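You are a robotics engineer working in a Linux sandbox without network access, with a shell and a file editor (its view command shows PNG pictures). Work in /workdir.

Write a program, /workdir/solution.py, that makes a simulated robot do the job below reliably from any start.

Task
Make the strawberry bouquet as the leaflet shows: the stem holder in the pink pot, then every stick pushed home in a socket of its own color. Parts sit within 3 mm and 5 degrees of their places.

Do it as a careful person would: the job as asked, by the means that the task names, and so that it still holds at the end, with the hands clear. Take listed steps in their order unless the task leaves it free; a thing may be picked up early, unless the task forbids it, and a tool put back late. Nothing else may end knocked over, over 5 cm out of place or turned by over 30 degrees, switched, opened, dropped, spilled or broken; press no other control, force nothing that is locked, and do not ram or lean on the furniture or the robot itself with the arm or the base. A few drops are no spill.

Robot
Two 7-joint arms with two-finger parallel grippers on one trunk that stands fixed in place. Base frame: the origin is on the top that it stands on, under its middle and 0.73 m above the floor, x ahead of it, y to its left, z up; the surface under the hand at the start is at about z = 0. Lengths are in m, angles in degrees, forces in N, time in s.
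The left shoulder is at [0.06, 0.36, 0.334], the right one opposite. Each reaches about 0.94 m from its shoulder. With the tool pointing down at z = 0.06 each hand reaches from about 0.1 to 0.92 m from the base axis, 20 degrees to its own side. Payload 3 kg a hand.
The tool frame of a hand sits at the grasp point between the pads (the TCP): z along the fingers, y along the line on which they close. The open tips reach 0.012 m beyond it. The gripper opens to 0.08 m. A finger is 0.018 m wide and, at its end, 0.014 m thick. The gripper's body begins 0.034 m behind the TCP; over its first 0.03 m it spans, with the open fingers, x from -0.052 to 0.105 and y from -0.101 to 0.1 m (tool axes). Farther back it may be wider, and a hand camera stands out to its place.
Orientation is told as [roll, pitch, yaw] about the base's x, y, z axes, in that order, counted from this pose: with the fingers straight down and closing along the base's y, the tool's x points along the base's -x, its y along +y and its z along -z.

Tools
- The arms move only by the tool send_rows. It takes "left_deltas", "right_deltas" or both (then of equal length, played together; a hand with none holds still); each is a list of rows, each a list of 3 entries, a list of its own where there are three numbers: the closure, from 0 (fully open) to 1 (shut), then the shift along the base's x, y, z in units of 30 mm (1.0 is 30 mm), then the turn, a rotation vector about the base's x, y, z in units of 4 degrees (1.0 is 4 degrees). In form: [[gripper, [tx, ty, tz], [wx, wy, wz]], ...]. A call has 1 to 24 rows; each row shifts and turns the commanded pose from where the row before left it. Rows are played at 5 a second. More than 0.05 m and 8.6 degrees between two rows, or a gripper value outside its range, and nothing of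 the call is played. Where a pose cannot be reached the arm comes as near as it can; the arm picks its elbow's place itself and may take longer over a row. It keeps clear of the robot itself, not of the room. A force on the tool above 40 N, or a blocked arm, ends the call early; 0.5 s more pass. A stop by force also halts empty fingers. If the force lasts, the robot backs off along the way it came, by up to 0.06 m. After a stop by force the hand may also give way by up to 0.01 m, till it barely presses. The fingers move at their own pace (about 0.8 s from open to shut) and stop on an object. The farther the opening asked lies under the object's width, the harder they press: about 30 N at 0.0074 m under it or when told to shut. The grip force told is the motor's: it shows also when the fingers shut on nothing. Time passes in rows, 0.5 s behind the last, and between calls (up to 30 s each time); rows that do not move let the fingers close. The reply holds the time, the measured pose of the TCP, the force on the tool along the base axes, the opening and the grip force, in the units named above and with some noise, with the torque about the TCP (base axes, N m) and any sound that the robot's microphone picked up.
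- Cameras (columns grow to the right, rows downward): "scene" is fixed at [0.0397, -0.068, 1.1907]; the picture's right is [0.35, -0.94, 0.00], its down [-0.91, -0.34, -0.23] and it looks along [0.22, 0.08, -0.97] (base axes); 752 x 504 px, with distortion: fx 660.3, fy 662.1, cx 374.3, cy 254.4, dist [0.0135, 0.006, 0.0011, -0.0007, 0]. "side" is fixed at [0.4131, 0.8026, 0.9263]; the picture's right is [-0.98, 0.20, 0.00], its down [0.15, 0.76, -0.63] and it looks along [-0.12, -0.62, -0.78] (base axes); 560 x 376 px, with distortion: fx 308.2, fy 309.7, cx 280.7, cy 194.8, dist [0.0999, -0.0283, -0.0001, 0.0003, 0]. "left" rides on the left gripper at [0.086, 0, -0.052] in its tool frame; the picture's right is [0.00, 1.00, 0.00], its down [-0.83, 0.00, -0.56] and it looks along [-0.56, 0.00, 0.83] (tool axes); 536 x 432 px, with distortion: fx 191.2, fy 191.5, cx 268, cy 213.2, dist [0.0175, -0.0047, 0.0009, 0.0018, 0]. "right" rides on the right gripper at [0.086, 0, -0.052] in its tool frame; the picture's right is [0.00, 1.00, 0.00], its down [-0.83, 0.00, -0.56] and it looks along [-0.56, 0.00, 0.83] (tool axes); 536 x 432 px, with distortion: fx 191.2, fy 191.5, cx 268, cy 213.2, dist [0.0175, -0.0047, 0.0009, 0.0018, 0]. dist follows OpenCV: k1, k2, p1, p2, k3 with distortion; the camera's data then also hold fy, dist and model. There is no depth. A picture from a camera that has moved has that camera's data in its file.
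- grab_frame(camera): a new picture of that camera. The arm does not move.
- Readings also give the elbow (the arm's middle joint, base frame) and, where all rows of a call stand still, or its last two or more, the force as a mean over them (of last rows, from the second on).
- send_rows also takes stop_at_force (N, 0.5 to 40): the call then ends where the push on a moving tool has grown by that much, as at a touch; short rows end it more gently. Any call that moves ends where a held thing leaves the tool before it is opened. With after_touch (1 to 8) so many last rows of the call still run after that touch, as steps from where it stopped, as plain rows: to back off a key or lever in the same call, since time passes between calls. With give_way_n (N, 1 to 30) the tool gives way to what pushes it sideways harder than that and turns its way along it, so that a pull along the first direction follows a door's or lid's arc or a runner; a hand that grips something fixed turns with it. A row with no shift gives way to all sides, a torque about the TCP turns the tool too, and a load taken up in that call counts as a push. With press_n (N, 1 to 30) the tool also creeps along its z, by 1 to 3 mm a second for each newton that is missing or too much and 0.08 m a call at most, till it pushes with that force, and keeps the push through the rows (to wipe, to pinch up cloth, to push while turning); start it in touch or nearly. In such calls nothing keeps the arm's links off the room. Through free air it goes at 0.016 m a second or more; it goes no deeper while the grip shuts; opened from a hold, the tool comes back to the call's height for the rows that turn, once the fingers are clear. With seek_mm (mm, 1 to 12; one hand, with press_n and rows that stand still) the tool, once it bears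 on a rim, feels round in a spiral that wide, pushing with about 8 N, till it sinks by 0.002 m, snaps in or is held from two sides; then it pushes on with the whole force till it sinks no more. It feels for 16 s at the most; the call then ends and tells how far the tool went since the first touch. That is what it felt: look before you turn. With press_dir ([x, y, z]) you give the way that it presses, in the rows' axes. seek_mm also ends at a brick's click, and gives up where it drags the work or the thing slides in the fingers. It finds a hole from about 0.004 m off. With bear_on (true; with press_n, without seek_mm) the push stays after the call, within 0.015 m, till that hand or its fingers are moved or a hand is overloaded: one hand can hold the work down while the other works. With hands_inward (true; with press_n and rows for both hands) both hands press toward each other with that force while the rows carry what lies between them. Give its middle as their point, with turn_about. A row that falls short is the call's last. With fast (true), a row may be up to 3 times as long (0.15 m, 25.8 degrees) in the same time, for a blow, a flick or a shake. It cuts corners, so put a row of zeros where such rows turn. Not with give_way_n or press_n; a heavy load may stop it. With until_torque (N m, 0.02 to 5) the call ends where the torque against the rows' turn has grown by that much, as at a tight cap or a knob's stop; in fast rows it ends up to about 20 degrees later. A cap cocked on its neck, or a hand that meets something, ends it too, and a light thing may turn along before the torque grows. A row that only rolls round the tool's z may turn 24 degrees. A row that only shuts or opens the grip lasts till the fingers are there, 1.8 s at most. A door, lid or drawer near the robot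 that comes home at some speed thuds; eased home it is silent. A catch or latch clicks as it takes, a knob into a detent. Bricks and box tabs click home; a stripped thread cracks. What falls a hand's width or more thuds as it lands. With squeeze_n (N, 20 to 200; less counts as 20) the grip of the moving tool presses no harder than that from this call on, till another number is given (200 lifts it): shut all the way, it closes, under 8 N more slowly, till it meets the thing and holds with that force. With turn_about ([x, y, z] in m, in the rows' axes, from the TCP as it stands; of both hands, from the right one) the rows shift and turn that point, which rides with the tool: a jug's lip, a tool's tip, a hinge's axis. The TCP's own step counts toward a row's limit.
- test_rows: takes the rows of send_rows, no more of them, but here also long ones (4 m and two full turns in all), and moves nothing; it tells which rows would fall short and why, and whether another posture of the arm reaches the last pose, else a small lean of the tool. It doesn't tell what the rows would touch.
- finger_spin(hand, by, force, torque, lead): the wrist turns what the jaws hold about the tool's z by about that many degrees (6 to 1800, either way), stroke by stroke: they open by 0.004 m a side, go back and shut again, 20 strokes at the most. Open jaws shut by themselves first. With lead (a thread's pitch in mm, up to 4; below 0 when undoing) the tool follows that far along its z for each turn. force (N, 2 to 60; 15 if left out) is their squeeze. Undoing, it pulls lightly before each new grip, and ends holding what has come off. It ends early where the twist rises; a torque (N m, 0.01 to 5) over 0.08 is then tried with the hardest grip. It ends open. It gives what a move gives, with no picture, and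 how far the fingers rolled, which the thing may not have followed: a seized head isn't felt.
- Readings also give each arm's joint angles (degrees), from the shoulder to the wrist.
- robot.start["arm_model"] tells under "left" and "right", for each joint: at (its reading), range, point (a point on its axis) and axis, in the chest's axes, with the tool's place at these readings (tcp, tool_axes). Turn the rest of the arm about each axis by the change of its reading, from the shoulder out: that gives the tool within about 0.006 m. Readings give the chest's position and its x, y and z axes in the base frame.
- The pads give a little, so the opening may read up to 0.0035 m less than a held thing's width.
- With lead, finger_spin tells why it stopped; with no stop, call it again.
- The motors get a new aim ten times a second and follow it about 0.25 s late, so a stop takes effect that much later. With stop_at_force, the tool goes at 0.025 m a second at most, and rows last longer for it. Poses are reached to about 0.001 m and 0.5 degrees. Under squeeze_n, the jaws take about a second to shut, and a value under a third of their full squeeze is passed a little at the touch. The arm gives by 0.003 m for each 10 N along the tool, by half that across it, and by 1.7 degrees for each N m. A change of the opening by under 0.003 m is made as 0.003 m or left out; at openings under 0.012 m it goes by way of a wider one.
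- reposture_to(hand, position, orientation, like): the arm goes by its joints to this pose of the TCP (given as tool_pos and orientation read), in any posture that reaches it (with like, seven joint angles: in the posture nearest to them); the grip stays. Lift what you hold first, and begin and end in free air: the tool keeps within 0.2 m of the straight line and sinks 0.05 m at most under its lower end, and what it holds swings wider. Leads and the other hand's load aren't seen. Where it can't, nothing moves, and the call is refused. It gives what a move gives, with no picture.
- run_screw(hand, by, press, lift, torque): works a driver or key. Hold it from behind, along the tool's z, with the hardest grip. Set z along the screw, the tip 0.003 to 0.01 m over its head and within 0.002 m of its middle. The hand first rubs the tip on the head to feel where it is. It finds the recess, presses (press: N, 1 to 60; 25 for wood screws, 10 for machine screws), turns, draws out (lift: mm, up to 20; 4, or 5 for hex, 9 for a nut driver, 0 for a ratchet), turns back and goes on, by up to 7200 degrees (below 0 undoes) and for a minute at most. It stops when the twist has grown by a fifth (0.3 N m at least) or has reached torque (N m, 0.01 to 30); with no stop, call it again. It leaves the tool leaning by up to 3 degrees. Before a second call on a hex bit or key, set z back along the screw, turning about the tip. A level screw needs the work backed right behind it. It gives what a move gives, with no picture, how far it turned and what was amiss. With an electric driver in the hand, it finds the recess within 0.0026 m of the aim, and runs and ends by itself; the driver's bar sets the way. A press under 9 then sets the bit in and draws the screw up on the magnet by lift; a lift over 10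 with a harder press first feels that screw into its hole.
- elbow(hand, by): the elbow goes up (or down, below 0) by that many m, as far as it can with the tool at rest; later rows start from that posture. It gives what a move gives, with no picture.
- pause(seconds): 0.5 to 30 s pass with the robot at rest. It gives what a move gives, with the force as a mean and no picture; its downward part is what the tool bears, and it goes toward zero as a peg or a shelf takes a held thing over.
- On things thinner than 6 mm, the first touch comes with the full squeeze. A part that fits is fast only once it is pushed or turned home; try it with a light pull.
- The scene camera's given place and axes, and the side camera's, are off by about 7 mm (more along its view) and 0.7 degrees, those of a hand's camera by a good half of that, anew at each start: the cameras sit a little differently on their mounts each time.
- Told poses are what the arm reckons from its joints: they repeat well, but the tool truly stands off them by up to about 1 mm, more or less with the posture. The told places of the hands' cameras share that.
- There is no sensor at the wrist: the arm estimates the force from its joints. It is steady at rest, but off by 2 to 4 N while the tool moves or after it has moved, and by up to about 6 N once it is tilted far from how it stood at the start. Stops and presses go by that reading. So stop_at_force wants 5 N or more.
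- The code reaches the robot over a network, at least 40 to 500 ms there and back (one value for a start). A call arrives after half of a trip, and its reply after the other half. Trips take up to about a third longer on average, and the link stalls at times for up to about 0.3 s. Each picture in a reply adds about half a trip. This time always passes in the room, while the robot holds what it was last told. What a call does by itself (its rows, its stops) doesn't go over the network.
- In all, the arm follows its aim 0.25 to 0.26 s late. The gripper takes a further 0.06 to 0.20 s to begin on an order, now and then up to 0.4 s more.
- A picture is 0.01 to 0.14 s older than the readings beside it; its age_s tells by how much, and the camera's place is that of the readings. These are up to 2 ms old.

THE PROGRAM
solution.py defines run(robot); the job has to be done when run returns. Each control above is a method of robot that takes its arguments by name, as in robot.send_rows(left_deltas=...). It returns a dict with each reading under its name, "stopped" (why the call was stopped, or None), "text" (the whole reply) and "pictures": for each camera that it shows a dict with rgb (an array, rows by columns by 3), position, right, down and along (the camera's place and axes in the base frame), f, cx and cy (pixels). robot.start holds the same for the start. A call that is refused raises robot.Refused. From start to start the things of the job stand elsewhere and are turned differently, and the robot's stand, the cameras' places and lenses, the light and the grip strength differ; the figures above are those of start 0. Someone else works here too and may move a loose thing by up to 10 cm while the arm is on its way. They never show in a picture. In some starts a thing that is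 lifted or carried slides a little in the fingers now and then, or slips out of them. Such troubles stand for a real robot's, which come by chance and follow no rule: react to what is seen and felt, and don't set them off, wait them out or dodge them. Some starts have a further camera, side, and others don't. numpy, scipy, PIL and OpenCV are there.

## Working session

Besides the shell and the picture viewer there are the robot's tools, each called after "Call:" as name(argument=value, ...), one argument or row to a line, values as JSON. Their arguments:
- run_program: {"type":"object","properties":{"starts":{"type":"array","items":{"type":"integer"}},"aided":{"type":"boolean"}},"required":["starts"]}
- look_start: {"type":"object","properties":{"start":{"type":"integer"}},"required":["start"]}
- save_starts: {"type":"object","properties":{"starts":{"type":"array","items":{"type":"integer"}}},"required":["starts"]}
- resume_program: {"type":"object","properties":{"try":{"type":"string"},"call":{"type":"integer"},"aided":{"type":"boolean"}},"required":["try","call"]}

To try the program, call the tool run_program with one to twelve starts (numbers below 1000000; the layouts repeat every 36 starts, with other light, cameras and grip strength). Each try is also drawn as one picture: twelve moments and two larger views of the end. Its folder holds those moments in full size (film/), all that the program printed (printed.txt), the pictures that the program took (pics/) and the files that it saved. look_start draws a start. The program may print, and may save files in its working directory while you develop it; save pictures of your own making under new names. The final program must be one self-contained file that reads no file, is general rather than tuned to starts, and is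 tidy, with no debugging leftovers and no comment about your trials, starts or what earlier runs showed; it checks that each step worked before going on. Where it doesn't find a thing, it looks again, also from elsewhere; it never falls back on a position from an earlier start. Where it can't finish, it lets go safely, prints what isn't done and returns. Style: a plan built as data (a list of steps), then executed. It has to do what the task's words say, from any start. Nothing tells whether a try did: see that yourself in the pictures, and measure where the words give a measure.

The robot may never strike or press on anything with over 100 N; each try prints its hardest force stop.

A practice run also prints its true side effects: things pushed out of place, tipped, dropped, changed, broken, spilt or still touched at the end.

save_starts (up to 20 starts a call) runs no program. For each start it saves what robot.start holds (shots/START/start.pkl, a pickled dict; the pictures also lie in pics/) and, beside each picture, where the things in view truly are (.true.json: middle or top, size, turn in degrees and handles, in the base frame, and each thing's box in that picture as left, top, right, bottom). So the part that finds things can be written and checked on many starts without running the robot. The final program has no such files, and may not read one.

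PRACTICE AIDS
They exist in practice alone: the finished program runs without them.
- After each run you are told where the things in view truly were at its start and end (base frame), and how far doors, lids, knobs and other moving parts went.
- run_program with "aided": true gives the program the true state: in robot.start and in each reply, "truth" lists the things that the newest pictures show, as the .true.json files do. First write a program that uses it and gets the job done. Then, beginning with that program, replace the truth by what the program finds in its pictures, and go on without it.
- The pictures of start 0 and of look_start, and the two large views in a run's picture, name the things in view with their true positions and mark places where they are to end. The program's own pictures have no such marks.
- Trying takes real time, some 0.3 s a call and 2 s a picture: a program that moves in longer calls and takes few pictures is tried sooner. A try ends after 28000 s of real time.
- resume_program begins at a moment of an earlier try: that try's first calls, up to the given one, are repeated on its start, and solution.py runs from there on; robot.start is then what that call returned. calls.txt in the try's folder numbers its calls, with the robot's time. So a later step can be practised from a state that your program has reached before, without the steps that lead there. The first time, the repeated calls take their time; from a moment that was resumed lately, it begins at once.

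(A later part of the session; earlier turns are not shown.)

```bash
cd /workdir; cat src/c_things.py src/d_view.py
```

```text
# ---------------------------------------------------------------------------- the things

@dataclass(eq=False)
class Solid:
    """A convex part of one colour, given by points that span it."""
    points: np.ndarray
    colour: str


@dataclass(eq=False)
class Thing:
    """Something with a pose.  leeway says how far a fit may shift it and turn it about its hinge."""
    frame: np.ndarray
    leeway: np.ndarray
    solids: tuple = ()
    filling: np.ndarray = None
    kind = shaft = None
    hinge = pose()

    @property
    def position(self):
        return self.frame[:3, 3]

    @property
    def axis(self):
        return self.frame[:3, 2]

    def balls(self):
        return place_balls(self.frame, self.filling)

    def at(self, frame):
        twin = copy.copy(self)
        twin.frame = frame
        return twin

    def loosened(self, leeway):
        """A twin with this leeway along and about the base's axes."""
        twin = copy.copy(self)
        twin.hinge, twin.leeway = pose(axes=self.frame[:3, :3].T), leeway
        return twin


def leeway(shift_mm, turn_deg):
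    return np.concatenate([np.broadcast_to(shift_mm, 3) * MM, np.broadcast_to(turn_deg, 3) * DEG])


def rings(profile, count=24):
    """Points of a body of revolution, from its (radius, height) pairs."""
    around = heading(np.arange(count) * 2 * np.pi / count)
    return np.vstack([around * radius + EZ * height for radius, height in profile])


def ring_of_balls(radius, height, size):
    return balls(rings([(radius, height)], max(1, int(2 * np.pi * radius / (0.8 * size)))), size)


SLIDING = leeway([8, 8, 0.01], [0.01, 0.01, 6])
SHAFT_RADIUS = 2 * MM
SOCKET_DEPTH = 27 * MM
HOLDER_SEAT = 50 * MM
HOLDER_RADIUS, HOLDER_TOP = 54 * MM, 8 * MM
POT_RIM = (66.7 * MM, 76 * MM)
RACK_HEIGHT = 30 * MM
RACK_HOLES = ((2, 4), (3, 3))
RACK_PITCH, RACK_FLOOR = 60 * MM, 6 * MM
LEAFLET_WIDTH, LEAFLET_FOOT, LEAFLET_TOP = 0.422, np.array([0, 0, 0.0046]), np.array([0.1417, 0, 0.25])

BERRY = rings(np.array([(3.6, 27.7), (8.7, 23.5), (13.2, 15.6), (16.3, 7.3), (17.5, 0.5), (16.6, -7.4), (14.8, -10),
                        (7, -13.7)]) * MM)
BERRY_FILLING = np.array([[0, 0, 2, 17], [0, 0, 11, 14.3], [0, 0, 20, 9], [0, 0, -13, 10], [8, 0, -3, 9], [-8, 0, -3, 9],
                          [0, 8, -3, 9], [0, -8, -3, 9]]) * MM
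HEART = np.array([[side * x, y, z] for x, z in [(0, -16), (15.4, -0.3), (17.6, 5.5), (16.4, 10.3), (12.2, 13.7)]
                  for side in (-1, 1) for y in (-5.7, 5.7)]) * MM
HEART_FILLING = balls(np.array([[x, 0, z] for x, z in [(-11.5, 7), (-6, 7.5), (0, 5), (6, 7.5), (11.5, 7), (-10, 2),
                                                       (10, 2), (-5, -3), (5, -3), (0, -9)]]) * MM, 7 * MM)


@dataclass(eq=False)
class Kind:
    """A kind of stick, with the ring of sockets that takes it."""
    name: str
    count: int
    length: float  # from the middle of the head to the tip
    colour: str
    socket_colour: str
    ring: float  # radius on which the sockets' mouths lie
    height: float
    lean: float
    first_azimuth: float
    tube: float  # outer radius of a socket
    flat: bool = False

    @property
    def thickness(self):
        return 12 * MM if self.flat else 34 * MM

    def mouths(self):
        """Frames of the sockets' mouths on the holder: z points out of the socket, y away from the middle."""
        azimuths = self.first_azimuth + np.arange(self.count) * 2 * np.pi / self.count
        return pose(heading(azimuths) * self.ring + EZ * self.height,
                    spin(2, azimuths - np.pi / 2) @ spin(0, -self.lean))


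# In the order of the leaflet.
KINDS = (Kind("gold strawberry", 1, 114.2 * MM, "gold", "gold", 0, 55 * MM, 0, 0, 8.3 * MM),
         Kind("white strawberry", 4, 114 * MM, "white", "white", 25.8 * MM, 32.5 * MM, 16.7 * DEG, 45 * DEG, 6.1 * MM),
         Kind("chocolate heart", 4, 142 * MM, "red", "red", 36.4 * MM, 31.2 * MM, 22 * DEG, 0, 5 * MM, flat=True),
         Kind("pink strawberry", 8, 85.7 * MM, "pink", "rose", 50.5 * MM, 30.1 * MM, 32.3 * DEG, 22.5 * DEG, 5.5 * MM))
SOCKETS = [(kind, mouth) for kind in KINDS for mouth in kind.mouths()]


class Stick(Thing):
    """Its frame sits in the head, with z from the tip to the head and y square to a heart's faces."""

    def __init__(self, kind, frame, racked=False, socket=None):
        self.kind, self.racked, self.socket = kind, racked, socket
        self.head = HEART_FILLING if kind.flat else BERRY_FILLING
        self.stem = balls(np.outer(span(-18 * MM, -kind.length, 5 * MM), EZ), SHAFT_RADIUS + 0.5 * MM)
        roll = 20 if kind.flat else 0.01
        super().__init__(frame, leeway(0.7, [2, 2, roll]) if self.standing else leeway(6, [8, 8, roll]),
                         (Solid(HEART if kind.flat else BERRY, kind.colour),), np.vstack([self.head, self.stem]))
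        self.core = 0.7 * self.solids[0].points[np.linspace(0, len(self.solids[0].points) - 1, 20).astype(int)]
        self.shaft = ((20 if kind.flat else 25) * MM, kind.length - (SOCKET_DEPTH if self.standing else 0))
        if self.standing:
            self.hinge = pose(-EZ * kind.length)

    @property
    def standing(self):
        return self.racked or self.socket is not None

    @property
    def tip(self):
        return self.position - self.axis * self.kind.length


def make_holder(frame):
    solids = [Solid(rings([(HOLDER_RADIUS, 0), (HOLDER_RADIUS, HOLDER_TOP)], 48), "leaf")]
    filling = [ring_of_balls(radius * MM, 3.5 * MM, 6 * MM) for radius in (50, 38, 24, 10)]
    for kind, mouth in SOCKETS:
        length = (kind.height - HOLDER_TOP) / np.cos(kind.lean)
        solids.append(Solid(place(mouth, rings([(kind.tube, 0), (kind.tube, -length)], 16)), kind.socket_colour))
        filling.append(place_balls(mouth, balls(np.outer(span(-3 * MM, -length, 6 * MM), EZ), kind.tube + 0.3 * MM)))
    return Thing(frame, SLIDING, tuple(solids), np.vstack(filling))


def home_in(holder, socket):
    """The frame of a stick that is pushed home in the socket."""
    kind, mouth = SOCKETS[socket]
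    return holder.frame @ mouth @ pose(EZ * (kind.length - SOCKET_DEPTH))


def make_pot(frame):
    radius, height = POT_RIM
    filling = [ring_of_balls(radius - 4 * MM, height - 4 * MM, 5 * MM)]
    filling += [ring_of_balls(radius * wide - 12 * MM, height * high, 12 * MM)
                for wide, high in ((0.96, 0.7), (0.91, 0.45), (0.86, 0.18))]
    return Thing(frame, SLIDING, (Solid(rings([POT_RIM], 60), "pink"),), np.vstack(filling))


def make_block(frame, size):
    """A wooden rack or tray."""
    x, y = np.array(size) / 2
    edge, bulk = 4 * MM, 12 * MM
    outline = np.vstack([grid(span(edge - x, x - edge, edge * 1.5), [edge - y, y - edge], [RACK_HEIGHT - edge]),
                         grid([edge - x, x - edge], span(edge - y, y - edge, edge * 1.5), [RACK_HEIGHT - edge])])
    inside = grid(span(bulk - x, x - bulk, bulk * 1.2), span(bulk - y, y - bulk, bulk * 1.2), [RACK_HEIGHT - bulk])
    return Thing(frame, SLIDING, (Solid(grid([-x, x], [-y, y], [0, RACK_HEIGHT]), "wood"),),
                 np.vstack([balls(outline, edge + MM), balls(inside, bulk + MM)]))


def make_leaflet(frame):
    """Its frame sits in the middle of its foot, with x toward its back."""
    y, rise = LEAFLET_WIDTH / 2, LEAFLET_TOP - LEAFLET_FOOT
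    behind = unit(np.cross(EY, rise))

    def sheet(shares, widths, size):
        share, width = grid(shares, widths).T
        return balls(LEAFLET_FOOT + np.outer(share, rise) + np.outer(width, EY) + behind * size * 0.8, size)

    filling = [sheet(span(0.06, 0.94, 0.07), span(0.02 - y, y - 0.02, 0.02), 0.02),
               sheet([0, 1], span(-y, y, 0.01), 0.007), sheet(span(0, 1, 0.035), [-y, y], 0.007),
               balls(grid([LEAFLET_TOP[0]], span(0.03 - y, y - 0.03, 0.04), span(0.03, 0.18, 0.04)), 0.03)]
    corners = np.array([end + side * y * EY for end in (LEAFLET_FOOT, LEAFLET_TOP) for side in (-1, 1)])
    return Thing(frame, SLIDING, (Solid(corners, "white"),), np.vstack(filling))


# ---------------------------------------------------------------------------- pictures

# Colours as log-chroma (rose, blue) relative to the table's green, and their spreads.
COLOURS = {"table": (0, 0, 0.035, 0.07), "leaf": (-0.30, -0.35, 0.12, 0.14), "white": (0.18, 0.07, 0.04, 0.06),
           "gold": (0.15, -0.50, 0.055, 0.25), "wood": (0.30, -0.22, 0.04, 0.11), "pink": (0.42, 0.16, 0.07, 0.06),
           "rose": (0.74, 0.28, 0.14, 0.08), "red": (1.25, 0.03, 0.30, 0.14)}
SHADE = {name: index for index, name in enumerate(COLOURS)}
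PALETTE = np.array(list(COLOURS.values()), np.float32)


def colour_shares(tones):
    """From (..., rose, blue, log brightness), the likelihood of each of the colours."""
    grain = (1.5 * np.exp(-tones[..., 2:])) ** 2
    misfit = sum((tones[..., i:i + 1] - PALETTE[:, i]) ** 2 / (PALETTE[:, i + 2] ** 2 + grain) for i in (0, 1))
    likely = 1 / (1 + misfit / 6) ** 4
    return likely / (likely.sum(-1, keepdims=True) + 0.01)


def sample(image, pixels):
    """The image between its pixels; zero outside."""
    flat = np.clip(pixels.reshape(-1, 2), -9, 9999).astype(np.float32)
    rows = np.resize(flat, (len(flat) // 1024 + 1, 1024, 2)) if len(flat) else np.zeros((1, 1, 2), np.float32)
    values = cv2.remap(image, rows, None, cv2.INTER_LINEAR).reshape((-1,) + image.shape[2:])
    return values[:len(flat)].reshape(pixels.shape[:-1] + image.shape[2:])


def ridge(middle, one_side, other_side, shaded=False):
    """How much a spot looks like a pale thin line between its two neighbours; a shaded line may be the darker."""
    one, two = middle - one_side, middle - other_side
    peak = np.where(one * two > 0, np.sign(one) * np.minimum(np.abs(one), np.abs(two)), 0)
    to_white = PALETTE[SHADE["white"], :2] - (one_side + other_side)[..., :2] / 2
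    paler = (peak[..., :2] * to_white).sum(-1) / (norm(to_white) + 0.05)
    return np.maximum(np.maximum(peak[..., 2], (-0.5 if shaded else 0.3) * peak[..., 2]) + 3 * paler, 0)


class Camera(Thing):
    """Its frame is the correction to its told place; it also remembers how it shows the table's green."""

    def __init__(self):
        super().__init__(pose(), leeway([3, 3, 6], 0.4))
        self.green = np.array([-0.13, -0.14], np.float32)

    def balance(self, tones):
        some = tones[::4, ::4].reshape(-1, 3)
        some = some[some[:, 2] > 3.8, :2]
        for _ in range(3):
            near = some[(np.abs(some - self.green) < [0.07, 0.16]).all(1)]
            self.green = ((near.sum(0) + 300 * self.green) / (len(near) + 300)).astype(np.float32)
        tones[..., :2] -= self.green


def camera_frame(picture):
    axes = np.array([picture[key] for key in ("right", "down", "along")]).T
    return pose(picture["position"], Rotation.from_matrix(axes).as_matrix())


class View:
    """A picture, freed of distortion, and where it was taken from."""

    def __init__(self, picture, camera):
        self.camera, self.wobble = camera, Thing(pose(), leeway(0.6, 0.08))
        self.told = camera_frame(picture)
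        self.bodies = np.zeros((0, 4))  # balls of the robot and of its load at that moment
        self.shaded = False  # whether shafts may lie in a shadow that misses the ground behind them
        self.focus = np.array([picture["f"], picture.get("fy", picture["f"])])
        self.centre = np.array([picture["cx"], picture["cy"]])
        self.lens = np.array([[self.focus[0], 0, self.centre[0]], [0, self.focus[1], self.centre[1]], [0, 0, 1]])
        rgb = np.asarray(picture["rgb"], np.float32)
        maps = cv2.initUndistortRectifyMap(self.lens, np.array(picture.get("dist", np.zeros(5)), float), None,
                                           self.lens, rgb.shape[1::-1], cv2.CV_32FC1)
        rgb = cv2.GaussianBlur(cv2.remap(rgb, *maps, cv2.INTER_CUBIC), (0, 0), 0.7)
        red, green, blue = np.moveaxis(np.log(np.maximum(rgb, 0) + 4), -1, 0)
        self.tones = np.dstack([red - green + (blue - green) / 3, blue - green, (red + green + blue) / 3])
        camera.balance(self.tones)
        self.open = cv2.erode(cv2.remap(np.ones(rgb.shape[:2], np.float32), *maps, cv2.INTER_NEAREST),
                              np.ones((5, 5)), borderValue=0)

    @property
    def frame(self):
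        return self.told @ self.camera.frame @ self.wobble.frame

    @cached_property
    def shares(self):
        return colour_shares(self.tones)

    @cached_property
    def ridges(self):
        def moved(step):
            return cv2.warpAffine(self.tones, np.column_stack([np.eye(2), step]), self.open.shape[::-1])
        steps = [width * heading(angle)[:2] for width in (3, 6) for angle in np.arange(4) * np.pi / 4]
        strength = np.max([ridge(self.tones, moved(step), moved(-step)) for step in steps], 0)
        return cv2.GaussianBlur(cv2.dilate(np.minimum(strength / 0.25, 1).astype(np.float32), np.ones((2, 2))), (0, 0), 1)

    def project(self, points):
        """Pixels and depths of points; those behind the camera land far outside the picture."""
        frame = self.frame
        local = (points - frame[:3, 3]) @ frame[:3, :3]
        depth = np.maximum(local[..., 2], 1e-4)
        return local[..., :2] / depth[..., None] * self.focus + self.centre, depth

    def paint(self, mask, points, grow=0):
        """Clears the mask where the convex body spanned by the points is seen."""
        pixels, depth = self.project(points)
        if (depth > 0.01).sum() > 2:
            hull = cv2.convexHull(np.round(pixels[depth > 0.01]).astype(np.int32))
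            cv2.fillConvexPoly(mask, hull, 0)
            if grow:
                cv2.polylines(mask, [hull], True, 0, 2 * grow)

    def paint_balls(self, mask, some, grow=0.0):
        octagon = rings([(1, 0)], 8)
        for ball in some[self.project(some[:, :3])[1] > some[:, 3] + 0.01]:
            self.paint(mask, ball[:3] + octagon @ axes_from(ball[:3] - self.frame[:3, 3]).T * (ball[3] + grow) * 1.08)

    def hide_gripper(self, tool, opening):
        for points in both_fingers(FINGER_CORNERS, opening).reshape(-1, 8, 3):
            self.paint(self.open, place(tool, points), 4)
        self.open[int(self.project(place(tool, np.array([[21, 0, -34]]) * MM))[0][0, 1]) - 8:] = 0

    def relative_to(self, frame):
        """The same picture, with its place told in another frame."""
        twin = copy.copy(self)
        twin.told = invert(frame) @ self.told
        return twin

    def clear_for(self, thing, others):
        """The same picture, less the parts where other balls come before the thing."""
        twin, own = copy.copy(self), thing.balls()
        (pixels, depth), (own_pixels, own_depth) = self.project(others[:, :3]), self.project(own[:, :3])
        apart = (norm(pixels[:, None] - own_pixels) / self.focus[0] - (others[:, 3] / depth)[:, None] - own[:, 3] / own_depth)
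        before = ((apart < 0.04) & (depth[:, None] < own_depth)).any(1)
        twin.open = self.open.copy()
        twin.paint_balls(twin.open, others[before], 0.5 * MM)
        return twin


def fuse(views, points, look, masks=None, doubt=0.3):
    """The mean of look(view, pixels) over the views that show the points; near views count more."""
    total, count = 0, doubt
    for view, mask in zip(views, masks or [view.open for view in views]):
        pixels, _ = view.project(points)
        weight = sample(mask, pixels) / (1 + (norm(points - view.frame[:3, 3]) / 0.45) ** 4)
        values = look(view, pixels)
        weight = weight.reshape(weight.shape + (1,) * (values.ndim - weight.ndim))
        total, count = total + weight * values, count + weight
    return total / count


# ---------------------------------------------------------------------------- fitting things to pictures

def outline(view, thing, solid, spacing=4.0):
    """Points on the solid's outline, in the thing's frame, and the outward normals in the picture."""
    pixels, depth = view.project(place(thing.frame, solid.points))
    if depth.min() < 0.02 or (pixels.min(0) > view.open.shape[::-1]).any() or (pixels.max(0) < 0).any():
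        return np.zeros((0, 3)), np.zeros((0, 2))
    hull = cv2.convexHull(pixels.astype(np.float32), returnPoints=False)[:, 0]
    after = np.roll(hull, -1)
    sides = pixels[after] - pixels[hull]
    ends = np.cumsum(norm(sides))
    count = int(np.clip(ends[-1] / spacing, 8, 80))
    along = (np.arange(count) + 0.5) * ends[-1] / count
    side = np.searchsorted(ends, along)
    share = (1 - (ends[side] - along) / norm(sides)[side])[:, None]
    share = share / depth[after[side], None] / (share / depth[after[side], None] + (1 - share) / depth[hull[side], None])
    points = solid.points[hull[side]] * (1 - share) + solid.points[after[side]] * share
    return points, unit(sides[side])[:, ::-1] * [1, -1]


def best_offsets(strength, steps, reach):
    """Where each row of responses peaks, and how much it is to be trusted."""
    peak = np.argmax(strength * np.exp(-0.5 * (steps / reach) ** 2), 1)
    near = np.abs(steps - steps[peak, None]) < 2.1
    top = (strength * near).max(1, keepdims=True)
    weights = np.maximum(strength - 0.4 * top, 0) * near + 1e-9
    return (weights * steps).sum(1) / weights.sum(1), top[:, 0] ** 2 / (top[:, 0] ** 2 + 0.1 ** 2)


def find_edges(view, pixels, normals, shades, reach):
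    """Looks along the normals for the place where the colour ends."""
    steps = np.arange(-int(1.5 * reach) - 4, int(1.5 * reach) + 5.0)
    spots = pixels[:, None] + normals[:, None] * steps[:, None]
    tones = sample(view.tones, spots)
    inside = np.take_along_axis(colour_shares(tones), shades[:, None, None], 2)[..., 0]
    change = norm((tones[:, 4:-2] - tones[:, 2:-4]) * [2.5, 1.5, 0.7])
    ends = np.maximum(inside[:, :-6] + inside[:, 1:-5] - inside[:, 5:-1] - inside[:, 6:], 0) / 2
    shown = sample(view.open, spots)
    return best_offsets(change * ends * shown[:, :-6] * shown[:, 6:], steps[3:-3], reach)


def shaft_strength(view, spots, sideways):
    tones = sample(view.tones, np.array([spots, spots + sideways, spots - sideways]))
    return ridge(*tones, view.shaded) * sample(view.open, spots)


@dataclass
class Sightings:
    """Points of a thing, and how far off along their normals a picture shows them."""
    points: np.ndarray
    normals: np.ndarray
    offsets: np.ndarray
    trust: np.ndarray
    weight: float = 1.0
    swell: float = 1e-3  # how far all the offsets may be off together


def sight_outlines(view, thing, reach):
    outlines = [outline(view, thing, solid) for solid in thing.solids]
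    points, normals = (np.vstack(part) for part in zip(*outlines))
    shades = np.repeat([SHADE[solid.colour] for solid in thing.solids], [len(part) for part, _ in outlines])
    pixels, _ = view.project(place(thing.frame, points))
    per_mm = MM * view.focus[0] / norm(thing.position - view.frame[:3, 3])
    return Sightings(points, normals, *find_edges(view, pixels, normals, shades, reach),
                     min(1, per_mm ** -2), 0.2 + 0.3 * per_mm)


def sight_shaft(view, stick, reach):
    """Sightings of the shaft's middle line and, where it ends before green, of its tip."""
    points, eye = np.outer(-span(*stick.shaft, 4 * MM), EZ), (invert(stick.frame) @ view.frame)[:3, 3]
    pixels, depth = view.project(place(stick.frame, points))
    length = norm(pixels[-1] - pixels[0])
    if depth.min() < 0.02 or length < 10:
        return []
    along = (pixels[-1] - pixels[0]) / length
    normal = along[::-1] * [1, -1]
    sideways = (1.2 * SHAFT_RADIUS * view.focus[0] / depth + 2)[:, None, None] * normal
    steps = np.arange(-int(1.5 * reach) - 1, int(1.5 * reach) + 1.1, 0.5)
    offsets, trust = best_offsets(shaft_strength(view, pixels[:, None] + normal * steps[:, None], sideways), steps, reach)
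    bare = np.nonzero((eye[2] < 0) | (norm(across(eye, unit(points[:-1] - eye))) > 18 * MM))[0]  # not behind the head
    found = [Sightings(points[bare], np.tile(normal, (len(bare), 1)), offsets[bare], trust[bare],
                       min(3, 1.5 * length / len(points)))]
    if not stick.standing:
        steps = np.arange(-int(3 * reach) - 5, int(3 * reach) + 6.0)
        spots = pixels[-1] + along * steps[:, None] + normal * np.median(offsets[-5:-1])
        line = shaft_strength(view, spots, sideways[-1])
        drop = np.maximum(line[2:-4] - line[4:-2], 0) * np.maximum(1 - 2 * line[6:] / (line[:-6] + 1e-6), 0)
        around = np.array([spots[6:], spots[3:-3] + sideways[-1], spots[3:-3] - sideways[-1]])
        drop *= (colour_shares(sample(view.tones, around))[..., :2].sum(-1) * sample(view.open, around)).min(0)
        found.append(Sightings(points[-1:], along[None], *best_offsets(1.5 * drop[None], steps[3:-3], 2 * reach), 5))
    return found


def sight(view, thing, reach):
    return [sight_outlines(view, thing, reach)] + (sight_shaft(view, thing, reach) if thing.shaft else [])


def support(thing, views, unseen=0.0):
    """The shares of its outline, and of its shaft, that the pictures bear out; unseen where they show too little."""
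    found, expected = np.full(2, 4.0 * unseen), np.full(2, 4.0)
    for view in views:
        for part, seen in enumerate(sight(view, thing, 2)[:2]):
            expected[part] += sample(view.open, view.project(place(thing.frame, seen.points))[0]).sum()
            found[part] += seen.trust @ np.exp(-(seen.offsets / (1.2 + seen.swell, 0.8)[part]) ** 2)
    return found / expected


def coloured(stick, view):
    """The share of its head that shows in its colour; a half where the picture shows too little."""
    pixels, _ = view.project(place(stick.frame, stick.core))
    shown = sample(view.open, pixels)
    if not stick.kind.flat:  # seen from its shaft's side, a berry hides behind its leaves
        shown = shown * np.clip(1.6 + 2.4 * unit(view.frame[:3, 3] - stick.position) @ stick.axis, 0, 1) ** 3
    return (colour_shares(sample(view.tones, pixels))[:, SHADE[stick.kind.colour]] @ shown + 1) / (shown.sum() + 2)


def evidence(thing, view):
    """From 0 to 1, how well the picture bears out the thing's pose, as far as it shows the place."""
    outline_share, shaft_share = support(thing, [view], unseen=0.5)
    if not thing.kind:
        return outline_share
    return (2 * outline_share + shaft_share) / 3 * min(1, 2 * coloured(thing, view)) * min(1, shaft_share / 0.2) ** 2


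def shows_tip(view, stick):
    return any(tip.trust[0] > 0.4 and abs(tip.offsets[0]) < 1 for tip in sight_shaft(view, stick, 2)[1:])


def nearest_views(views, point, count=9):
    return sorted(views, key=lambda view: norm(view.frame[:3, 3] - point))[:count]


def slopes_of(view, thing, seen):
    """How the sighted points move along their normals with a twist of the thing and of the camera."""
    in_camera = invert(view.frame) @ thing.frame
    local = place(in_camera, seen.points)
    pull = seen.normals * view.focus / local[:, 2:]
    pull = np.column_stack([pull, -(pull * local[:, :2]).sum(1) / local[:, 2]])
    own, lens = pull @ (in_camera @ thing.hinge)[:3, :3], -np.hstack([pull, np.cross(local, pull)])
    levers = place(invert(thing.hinge), seen.points)
    return {thing: np.hstack([own, np.cross(levers, own)]), view.camera: lens, view.wobble: lens}


def fit(things, views, reaches=(5, 3, 2, 1.5), loose=None, freedom=1.0):
    """Moves the loose ones among things, cameras and wobbles until the outlines match the pictures."""
    loose = list(things) if loose is None else loose
    first = [item.frame for item in loose]
    block = {item: np.arange(6) + 6 * i for i, item in enumerate(loose)}
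    stiffness = np.concatenate([item.leeway * freedom for item in loose]) ** -2.0
    twists = np.zeros(len(stiffness))
    for reach in reaches:
        terms = []
        for view, thing in itertools.product(views, things):
            for seen in sight(view, thing, reach):
                if seen.trust.sum() > 0.1:
                    slopes = {item: slope for item, slope in slopes_of(view, thing, seen).items() if item in block}
                    terms.append((np.concatenate([block[item] for item in slopes]), np.hstack(list(slopes.values())),
                                  seen.offsets, seen.trust * seen.weight, seen.swell))
        step = np.zeros(len(twists))
        for scale in (reach, reach / 2, reach / 3):
            matrix, vector = np.diag(stiffness), -stiffness * twists
            for columns, slope, offsets, trust, swell in terms:
                weight = trust / (1 + ((offsets - slope @ step[columns]) / max(scale, 0.6)) ** 2)
                weighted = (slope - weight @ slope / (weight.sum() + swell ** -2)).T * weight
                matrix[np.ix_(columns, columns)] += weighted @ slope
                vector[columns] += weighted @ offsets
            step = np.linalg.solve(matrix, vector)
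        twists += step
        for item, frame in zip(loose, first):
            item.frame = twisted(frame @ item.hinge, twists[block[item]]) @ invert(item.hinge)
```

```bash
cd /workdir; cat src/e_find.py; cat dev/hook.py
```

```text
# ---------------------------------------------------------------------------- finding the things

CELL = 4 * MM
FLOOR_PLAN = np.stack(np.meshgrid(np.arange(0, 0.9, CELL), np.arange(-0.9, 0.9, CELL), [0], indexing="ij"), -1)[:, :, 0]


def layer(views, height, colours, masks=None, plan=FLOOR_PLAN):
    """A map of how much the views agree on each of the colours at this height."""
    shades = [SHADE[colour] for colour in colours]
    return fuse(views, plan + EZ * height, lambda view, pixels: sample(view.shares[..., shades], pixels)
                .reshape(pixels.shape[:-1] + (-1,)), masks).astype(np.float32)


def contrast(image, inside, outside):
    """The image's mean over one stencil less its mean over another, at every place."""
    return cv2.filter2D(image, -1, (inside / inside.sum() - outside / outside.sum()).astype(np.float32),
                        borderType=cv2.BORDER_CONSTANT)


def match(image, stencils, reach, yaws, allowed):
    """Where, and how turned, stencils(x, y) give the most contrast: (contrast, frame)."""
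    cells = np.arange(-int(reach / CELL), int(reach / CELL) + 1) * CELL
    x, y = np.meshgrid(cells, cells, indexing="ij")
    best = (-1, None)
    for yaw in yaws:
        scores = contrast(image, *stencils(x * np.cos(yaw) + y * np.sin(yaw), y * np.cos(yaw) - x * np.sin(yaw))) * allowed
        cell = np.unravel_index(np.argmax(scores), scores.shape)
        if scores[cell] > best[0]:
            best = (scores[cell], pose(FLOOR_PLAN[cell], spin(2, yaw)))
    return best


def band(x, y, inner, outer):
    return (np.hypot(x, y) >= inner) & (np.hypot(x, y) < outer)


def green_extent(views):
    """How far the table's green is seen to reach: (right, left, front)."""
    green = cv2.morphologyEx((layer(views, 0, ["table"])[..., 0] > 0.3).astype(np.uint8), cv2.MORPH_OPEN, np.ones((7, 7)))
    xs, ys = FLOOR_PLAN[green.sum(1) > 12, 0, 0], FLOOR_PLAN[0, green.sum(0) > 12, 1]
    if len(xs) == 0 or len(ys) == 0:
        raise Setback("the table is not in sight")
    return ys.min(), ys.max(), xs.max()


class Table:
    """What is known of the table: the walls to its right and front, and the things on it."""

    def __init__(self, right, left, front):
        self.right, self.left, self.front = right, left, front
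        self.pot = self.holder = self.leaflet = None
        self.racks, self.sticks = [], []
        self.middle = np.array([front - 0.745, left - 0.583, 0])  # where the robot's base would stand in front of it
        # The next workplace, to the left, has a tray and a leaflet of its own.
        self.next_door = [make_block(pose([front - 0.505, left + 0.125, 0]), (0.29, 0.22)),
                          make_leaflet(pose([front - 0.228, left + 0.265, 0]))]

    def inside(self, points, margin=0.0):
        return (points[..., 1] > self.right + margin) & (points[..., 1] < self.left - margin) & (points[..., 0] < self.front - margin)

    def fixed_gap(self, points):
        return np.min([points[..., 2], points[..., 1] - self.right, self.front - points[..., 0]], 0)

    def things(self):
        return [thing for thing in (self.pot, self.holder, self.leaflet) if thing] + self.racks + self.sticks

    def obstacles(self, *ignored):
        return np.vstack([thing.balls() for thing in self.things() + self.next_door if thing not in ignored])

    def unseen(self):
        """A roof over the room that things may take up wherever they stand."""
        foot = self.front - 0.275
        roof = grid(span(0.22, foot - 0.05, 0.02), span(self.right + 0.1, self.left, 0.02), [0.155])
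        slope = grid(span(foot, self.front - 0.09, 0.015), span(self.right + 0.2, self.left - 0.2, 0.02), [0])
        bouquet = [stick.position + rings([(0.04, 0.01), (0.08, 0.01)], 16) for stick in self.sticks if stick.socket is not None]
        return balls(np.vstack([roof, slope + np.outer(slope[:, 0] - foot, 1.5 * EZ)] + bouquet), 0.01)

    @property
    def seated(self):
        return (self.holder is not None and norm((self.holder.position - self.pot.position)[:2]) < 8 * MM
                and abs(self.holder.position[2] - HOLDER_SEAT) < 3 * MM)

    def free_sockets(self, kind):
        taken = [stick.socket for stick in self.sticks]
        return [socket for socket, (wanted, _) in enumerate(SOCKETS) if wanted is kind and socket not in taken]

    def planted(self, kind):
        return kind.count - len(self.free_sockets(kind))

    def waiting(self, kind=None):
        return [stick for stick in self.sticks if stick.socket is None and kind in (None, stick.kind)]

    def bouquet(self, kinds):
        """The sticks of these kinds as they will stand."""
        return [Stick(kind, self.home(socket), socket=socket) for socket, (kind, _) in enumerate(SOCKETS) if kind in kinds]

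    def remove(self, thing):
        if thing is self.holder:
            self.holder = None
        else:
            self.sticks.remove(thing)

    def home(self, socket):
        return home_in(self.holder, socket)


def find_furniture(table, views):
    """The pot, the racks and the leaflet."""
    on_table = table.inside(FLOOR_PLAN)
    radius, height = POT_RIM
    score, frame = match(layer(views, height, ["pink"])[..., 0], lambda x, y: (
        band(x, y, radius - 10 * MM, radius), band(x, y, radius + 4 * MM, radius + 14 * MM)), 0.09, [0], on_table)
    if score < 0.12:
        raise Setback("the pot is not in sight")
    table.pot = make_pot(frame)

    wood = layer(views, RACK_HEIGHT, ["wood"])[..., 0]
    for holes in RACK_HOLES:
        def block(x, y):
            beyond = np.maximum(np.abs(x) - holes[0] * RACK_PITCH / 2, np.abs(y) - holes[1] * RACK_PITCH / 2)
            return beyond < 0, (beyond > 0) & (beyond < 0.02)
        score, frame = match(wood, block, 0.17, np.arange(-90, 90, 3) * DEG, on_table)
        if score < 0.25:
            raise Setback("a rack is not in sight")
        table.racks.append(make_block(frame, np.array(holes) * RACK_PITCH))

    def foot(x, y):
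        beyond = np.abs(y) - LEAFLET_WIDTH / 2
        return ((x > -0.008) & (x < 0) & (beyond < 0)) | ((np.abs(x) < 0.02) & (beyond > 0) & (beyond < 0.04)), \
            (x > 0) & (x < 0.03) & (beyond < 0)
    score, frame = match(layer(views, 0, ["table"])[..., 0], foot, 0.26, np.arange(-40, 41, 2) * DEG,
                         table.inside(FLOOR_PLAN, 0.08) & (FLOOR_PLAN[..., 0] > 0.3))
    if score < 0.3:
        raise Setback("the leaflet is not in sight")
    table.leaflet = make_leaflet(frame)


def find_holder(table, views):
    """The holder, on the table or in the pot."""
    _, frame = match(layer(views, 5 * MM, ["leaf"])[..., 0], lambda x, y: (
        band(x, y, 0, HOLDER_RADIUS), band(x, y, HOLDER_RADIUS, 0.07)), 0.075, [0], table.inside(FLOOR_PLAN))
    spots = np.vstack([place(mouth, np.outer([-4 * MM, -14 * MM], EZ)) for _, mouth in SOCKETS])
    shades = np.repeat([SHADE[kind.socket_colour] for kind, _ in SOCKETS], 2)
    x, y, yaw = grid(span(-6, 6, 3) * MM, span(-6, 6, 3) * MM, np.arange(-45, 45, 2) * DEG).T
    frames = np.vstack([pose(middle + np.outer(x, EX) + np.outer(y, EY), spin(2, yaw))
                        for middle in (frame[:3, 3], table.pot.position + EZ * HOLDER_SEAT)])
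    votes = fuse(views, place(frames, spots), lambda view, pixels: sample(view.shares, pixels))
    scores = votes[:, np.arange(len(spots)), shades].mean(1)
    if scores.max() < 0.15:
        raise Setback("the stem holder is not in sight")
    table.holder = make_holder(frames[np.argmax(scores)])


class StickSearch:
    """Finds the sticks one by one, the surest first; what is explained no longer counts as evidence."""

    def __init__(self, table, views, in_hand):
        self.table, self.views, self.in_hand = table, views, in_hand
        self.masks = [view.open.copy() for view in views]
        self.explain(table.pot.position + rings([POT_RIM, (0.05, 0)]))
        for thing in filter(None, (table.leaflet, table.holder)):
            for solid in thing.solids:
                if solid.colour != "leaf":
                    self.explain(place(thing.frame, solid.points))

    def explain(self, points):
        for view, mask in zip(self.views, self.masks):
            view.paint(mask, points, 1)

    def missing(self, kind):
        return kind.count - sum(thing.kind is kind for thing in self.table.sticks + self.in_hand)

    def head_votes(self, sticks):
        """How much of each stick's head shows in its colour."""
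        spots = np.array([place(stick.frame, stick.core) for stick in sticks])
        votes = fuse(self.views, spots, lambda view, pixels: sample(view.shares, pixels), self.masks)
        return votes[np.arange(len(sticks)), :, [SHADE[stick.kind.colour] for stick in sticks]].mean(1)

    def shaft_votes(self, kind, head, axes):
        """How much a shaft shows behind the head, for each direction."""
        spots = head - axes[:, None] * span(28 * MM, kind.length - 4 * MM, 8 * MM)[:, None]
        votes = fuse(nearest_views(self.views, head), spots, lambda view, pixels: sample(view.ridges, pixels))
        return np.sort(votes, 1)[:, :int(0.85 * votes.shape[1])].mean(1)

    def settle(self, stick):
        """The guess, turned and fitted to the pictures."""
        if stick.kind.flat:
            turned = [Stick(stick.kind, stick.frame @ pose(axes=spin(2, roll)), stick.racked, stick.socket)
                      for roll in np.arange(0, 180, 10) * DEG]
            stick = turned[np.argmax(self.head_votes(turned))]
        fit([stick], nearest_views(self.views, stick.position), (4, 2.5, 1.5))
        return stick

    def standing_guesses(self):
        guesses = [Stick(kind, self.table.home(socket), socket=socket)
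                   for socket, (kind, _) in enumerate(SOCKETS) if self.table.seated]
        for rack, holes in zip(self.table.racks, RACK_HOLES):
            feet = grid(*[(np.arange(count) - (count - 1) / 2) * RACK_PITCH for count in holes], [RACK_FLOOR])
            guesses += [Stick(kind, rack.frame @ pose(foot + EZ * kind.length), racked=True)
                        for foot in feet for kind in KINDS]
        return [self.settle(stick) for stick, vote in zip(guesses, self.head_votes(guesses)) if vote > 0.12]

    def loose_guesses(self):
        table, count = self.table, 6000
        near_table = (FLOOR_PLAN[0, :, 1] > table.right) & (FLOOR_PLAN[0, :, 1] < table.left + 0.15)
        plan = FLOOR_PLAN[FLOOR_PLAN[:, 0, 0] < table.front][:, near_table]
        heights = np.arange(6, 120, 8) * MM
        axes = heading(np.arange(count) * np.pi * (3 - 5 ** 0.5), np.arcsin(np.linspace(-0.65, 1, count)))
        x, y = np.meshgrid(*[np.arange(-8, 9) * CELL] * 2)
        kinds = [kind for kind in KINDS if self.missing(kind)]
        maps = [layer(self.views, height, [kind.colour for kind in kinds], self.masks, plan) for height in heights if kinds]
        for index, kind in enumerate(kinds):
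            scores = np.array([contrast(one[..., index], band(x, y, 0, 14 * MM), band(x, y, 0.022, 0.032))
                               + cv2.blur(one[..., index], (5, 5)) for one in maps]) / 2
            peaks = np.argwhere((scores == ndimage.maximum_filter(scores, (5, 7, 7))) & (scores > 0.15))
            for level, row, column in sorted(peaks, key=lambda peak: -scores[tuple(peak)])[:self.missing(kind) + 4]:
                head = plan[row, column] + EZ * heights[level]
                possible = axes[head[2] - axes[:, 2] * kind.length > -6 * MM]
                votes, tried = self.shaft_votes(kind, head, possible), []
                enough = 0.7 * votes.max()
                while len(tried) < 4 and votes.max() > enough:
                    axis = possible[np.argmax(votes)]
                    votes[possible @ axis > np.cos(12 * DEG)] = 0
                    tried.append(self.settle(Stick(kind, pose(head, axes_from(axis)))))
                yield from tried

    def take_best(self, guesses, needed, wanted=lambda stick: True):
        """Takes over the guesses that the pictures bear out well enough."""
        sharp = {stick: 1 if stick.standing else np.sqrt(support(stick, nearest_views(self.views, stick.position)).prod())
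                 for stick in guesses}
        while guesses := [stick for stick in guesses if self.missing(stick.kind) and wanted(stick)
                          and all(norm(stick.position - found.position) > 0.018 for found in self.table.sticks)]:
            scores = self.head_votes(guesses) * [sharp[stick] for stick in guesses]
            if scores.max() < needed:
                return
            best = guesses[np.argmax(scores)]
            self.table.sticks.append(best)
            self.explain(place(best.frame, best.solids[0].points))

    def run(self, earlier):
        """It takes less to believe in as many planted sticks as the earlier table had."""
        standing = self.standing_guesses()
        self.take_best(standing, 0.45)
        self.take_best(standing, 0.15, lambda stick: not stick.racked and self.table.planted(stick.kind) < earlier.planted(stick.kind))
        self.take_best(list(self.loose_guesses()), 0.12)


def read_table(views, in_hand, earlier):
    """A model of the table from the pictures of a survey; the cameras are trued up on the way."""
    table = Table(*green_extent(views))
    cameras = list({view.camera: None for view in views})
    find_furniture(table, views)
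    things = [table.pot, table.leaflet] + table.racks
    fit(things, views, (7, 5, 3, 2), things + cameras)
    if all(thing.kind for thing in in_hand):
        find_holder(table, views)
        fit([table.holder], views, (3, 2, 1.5))
    StickSearch(table, views, in_hand).run(earlier)
    fit(table.things(), views, (2, 1.5), table.things() + cameras + [view.wobble for view in views])
    return table




# ======== development hook (not part of the final program)
import pickle as _pk, time as _tm, traceback as _tb
_run = run
_L = dict(calls=[], events=[], pics=0, truth=None, t=0)
def _say(*a): print('%d' % _L['t'], *a, flush=True)
def _r(v, n=1): return str((np.round(np.asarray(v, float), n) + 0).tolist()).replace(' ', '').replace('0.', '.' if n > 1 else '0.')
class _Rec:
    def __init__(s, robot): s._robot = robot; s.start = robot.start; s.Refused = robot.Refused
    def __getattr__(s, name):
        def f(**kw):
            r = getattr(s._robot, name)(**kw)
            keep = {k: v for k, v in r.items() if k != 'pictures'}
            if name == 'grab_frame':
                _L['pics'] += 1; _L['truth'] = r.get('truth')
                keep['pictures'] = {c: {k: v for k, v in p.items() if k != 'rgb'} for c, p in r['pictures'].items()}
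            _L['t'] = r.get('time_s', _L['t']); _L['calls'].append((name, kw, keep))
            return r
        return f
def _true(thing, frame=None):
    if not _L['truth']: return ''
    t = thing.at(thing.frame if frame is None else frame)
    if t.kind:
        c = [x for x in _L['truth'] if x['name'].startswith(t.kind.name)]
        if not c: return 'true ?'
        d = [t.tip + t.axis * x['size'][2] / 2 - x['centre'] for x in c]; i = int(np.argmin(norm(np.array(d))))
        return 'err %s tilt %.0f' % (_r(d[i] * 1e3), np.degrees(np.arccos(t.axis[2])) - c[i]['tilt']) if norm(d[i]) < .05 else 'true ?'
    c = [x for x in _L['truth'] if x['name'] == ('stem holder' if len(t.solids) > 1 else 'pink pot')]
    return 'err %s' % _r((t.position + t.axis * c[0]['size'][2] / 2 - c[0]['centre']) * 1e3) if c else 'true ?'
def _name(t): return t.kind.colour if t.kind else 'holder' if len(t.solids) > 1 else 'pot'
def _thing(t): return dict(name=_name(t), frame=t.frame, hinge=t.hinge, leeway=t.leeway, racked=getattr(t, 'racked', 0), socket=getattr(t, 'socket', None))
def _view(v): return dict(pic=v.pic, told=v.told, cam=v.camera.frame, green=v.green, shaded=v.shaded, wobble=v.wobble.frame, open=cv2.imencode('.png', (v.open > .5).astype('u1'))[1])
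def _wrap(cls, name):
    def deco(g):
        f = getattr(cls, name); setattr(cls, name, lambda self, *a, **k: g(f, self, *a, **k))
    return deco
@_wrap(Workplace, 'look')
def _(f, s, *a, **k):
    v = f(s, *a, **k); v.pic = _L['pics']; v.green = v.camera.green; return v
def _ev(t, v): return 'ev %.2f %s' % (evidence(t, v), _r([*support(t, [v], .5), coloured(t, v)] if t.kind else [], 2))
@_wrap(Workplace, 'call')
def _(f, s, c, **k):
    r = f(s, c, **k)
    if r and 'force' not in r: _say('   stop:', r[:150]); _L['events'].append(dict(what='stop', call=c, args=k, calls=len(_L['calls']), text=r))
    return r
@_wrap(Workplace, 'survey')
def _(f, s):
    n = _L['pics']; f(s); T = s.table
    _say('SURVEY pics %d-%d' % (n + 1, _L['pics']), 'sticks', len(T.sticks), 'loose', sum(not x.standing for x in T.sticks), 'planted', sum(x.socket is not None for x in T.sticks), 'seated', T.seated)
    _L['events'].append(dict(what='survey', pics=(n + 1, _L['pics']), calls=len(_L['calls']), cams={h: (s.cameras[h].frame, s.cameras[h].green) for h in HANDS}, held=[h.held and _thing(h.held) for h in s.hands.values()], walls=(T.right, T.left, T.front), pot=T.pot.frame, holder=T.holder and T.holder.frame, racks=[r.frame for r in T.racks], leaflet=T.leaflet.frame, sticks=[(KINDS.index(x.kind), x.frame, x.racked, x.socket) for x in T.sticks]))
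@_wrap(Workplace, 'spot')
def _(f, s, t, view, *g, **k):
    if 'play' in k: return f(s, t, view, *g, **k)
    b = t.at(g[0][0]) if g else t; r = f(s, t, view, *g, **k); x = r or b; V = s.shown(t, view, x)
    _say('    see#%d' % view.pic, _name(t), '' if r else 'NOT SEEN', _ev(x, V), 'd', _r((x.position - b.position) * 1e3), '%.0fdeg' % (angle_between(x.axis, b.axis) / DEG), _true(x))
    _L['events'].append(dict(what='find', before=_thing(b), after=_thing(x), ok=bool(r), views=[_view(V)], truth=_L['truth'])); return r
@_wrap(Workplace, 'stands')
def _(f, s, t, view):
    b = t.at(t.frame); V = s.shown(t, view); r = f(s, t, view)
    _say('    stands#%d' % view.pic, r, _ev(t, V), 'lean %.1f' % (angle_between(t.axis, b.axis) / DEG), 'roll %.1f' % ((offset(s.table.home(t.socket), t.frame)[1] @ t.axis / DEG + 90) % 180 - 90) if t.kind.flat else '', _true(t))
    _L['events'].append(dict(what='find', before=_thing(b), after=_thing(t), ok=bool(r), views=[_view(V)], truth=_L['truth'])); return r
@_wrap(Workplace, 'refit_hold')
def _(f, s, h, view, re, *g):
    b = h.held; tool = h.tool; t, V = f(s, h, view, re, *g)
    _say('    hold#%d' % view.pic, 'was %.2f' % evidence(b, V), _ev(t, V), *(('at', _r(t.position * 1e3), 'tip', _r(t.tip * 1e3 if t.kind else t.axis * 57), _true(t, tool @ t.frame)) if len(re) > 3 else ()), *(('dtip', _r((t.tip - b.tip) * 1e3), 'TIP' if shows_tip(V, t) else '') if t.kind else ()))
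    _L['events'].append(dict(what='hold', before=_thing(b), after=_thing(t), views=[_view(V)], tool=tool, truth=_L['truth'])); return t, V
@_wrap(Job, 'take_aim')
def _(f, s, w, far):
    r = f(s, w, far); m = r[0].frame @ SOCKETS[w.socket][1]; d = w.hand.load.tip - m[:3, 3]; x = unit(across(w.hand.tool[:3, 0], m[:3, 2]))
    if not far: _say('    off', _r(np.array([d @ x, d @ np.cross(m[:3, 2], x), d @ m[:3, 2]]) * 1e3), 'ang %.1f' % (angle_between(w.hand.load.axis, m[:3, 2]) / DEG))
    return r
@_wrap(Job, 'ease')
def _(f, s, h, goal, *a, **k):
    r = f(s, h, goal, *a, **k)
    if r: _say('    touch short %.1f' % (r * 1e3))
    return r
def _grasp(what, w, t): _say(what, w.hand.name, _name(t), _r(t.position, 3), 'set', _r(w.grasp.settings / GRASP_UNITS, 0).replace('.0', ''), 'cost %.1f' % w.cost, 'exit', w.exit and len(w.exit), 'call', len(_L['calls']))
@_wrap(Job, 'pick')
def _(f, s, w):
    _grasp('  PICK', w, w.thing); return f(s, w)
@_wrap(Job, 'close_on')
def _(f, s, w, seen):
    if not w.exit: _grasp('  TAKE', w, w.thing)
    r = f(s, w, seen); _say('    shut %.1f of %.1f' % (w.hand.opening * 1e3, w.grasp.width * 1e3)); return r
@_wrap(Job, 'insert')
def _(f, s, w):
    _say('  INSERT', w.hand.name, w.socket, 'cost %.1f' % w.cost, 'call', len(_L['calls'])); return f(s, w)
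@_wrap(Job, 'set_down')
def _(f, s, w, t):
    _say('  SET DOWN', _r(t[:3, 3], 3), 'call', len(_L['calls'])); return f(s, w, t)
@_wrap(Job, 'release')
def _(f, s, h, *a):
    if h.held: _L['events'].append(dict(what='release', hand=h.name, thing=_thing(h.load)))
    return f(s, h, *a)
def run(robot):
    import sys, io
    out, t0 = sys.stdout, _tm.process_time()
    sys.stdout = log = io.StringIO()
    try: _run(_Rec(robot))
    except Exception: print(_tb.format_exc())
    finally: sys.stdout = out
    text = log.getvalue(); open('log.txt', 'w').write(text)
    _pk.dump(dict(start={k: v for k, v in robot.start.items()}, **_L), open('rec.pkl', 'wb'))
    lines = text.splitlines()
    print('\n'.join(l[:110] for l in lines if l[:1].isalpha())[-600:]); print('t %.0f cpu %.0f calls %d pics %d' % (_L['t'], _tm.process_time() - t0, len(_L['calls']), _L['pics']))
```

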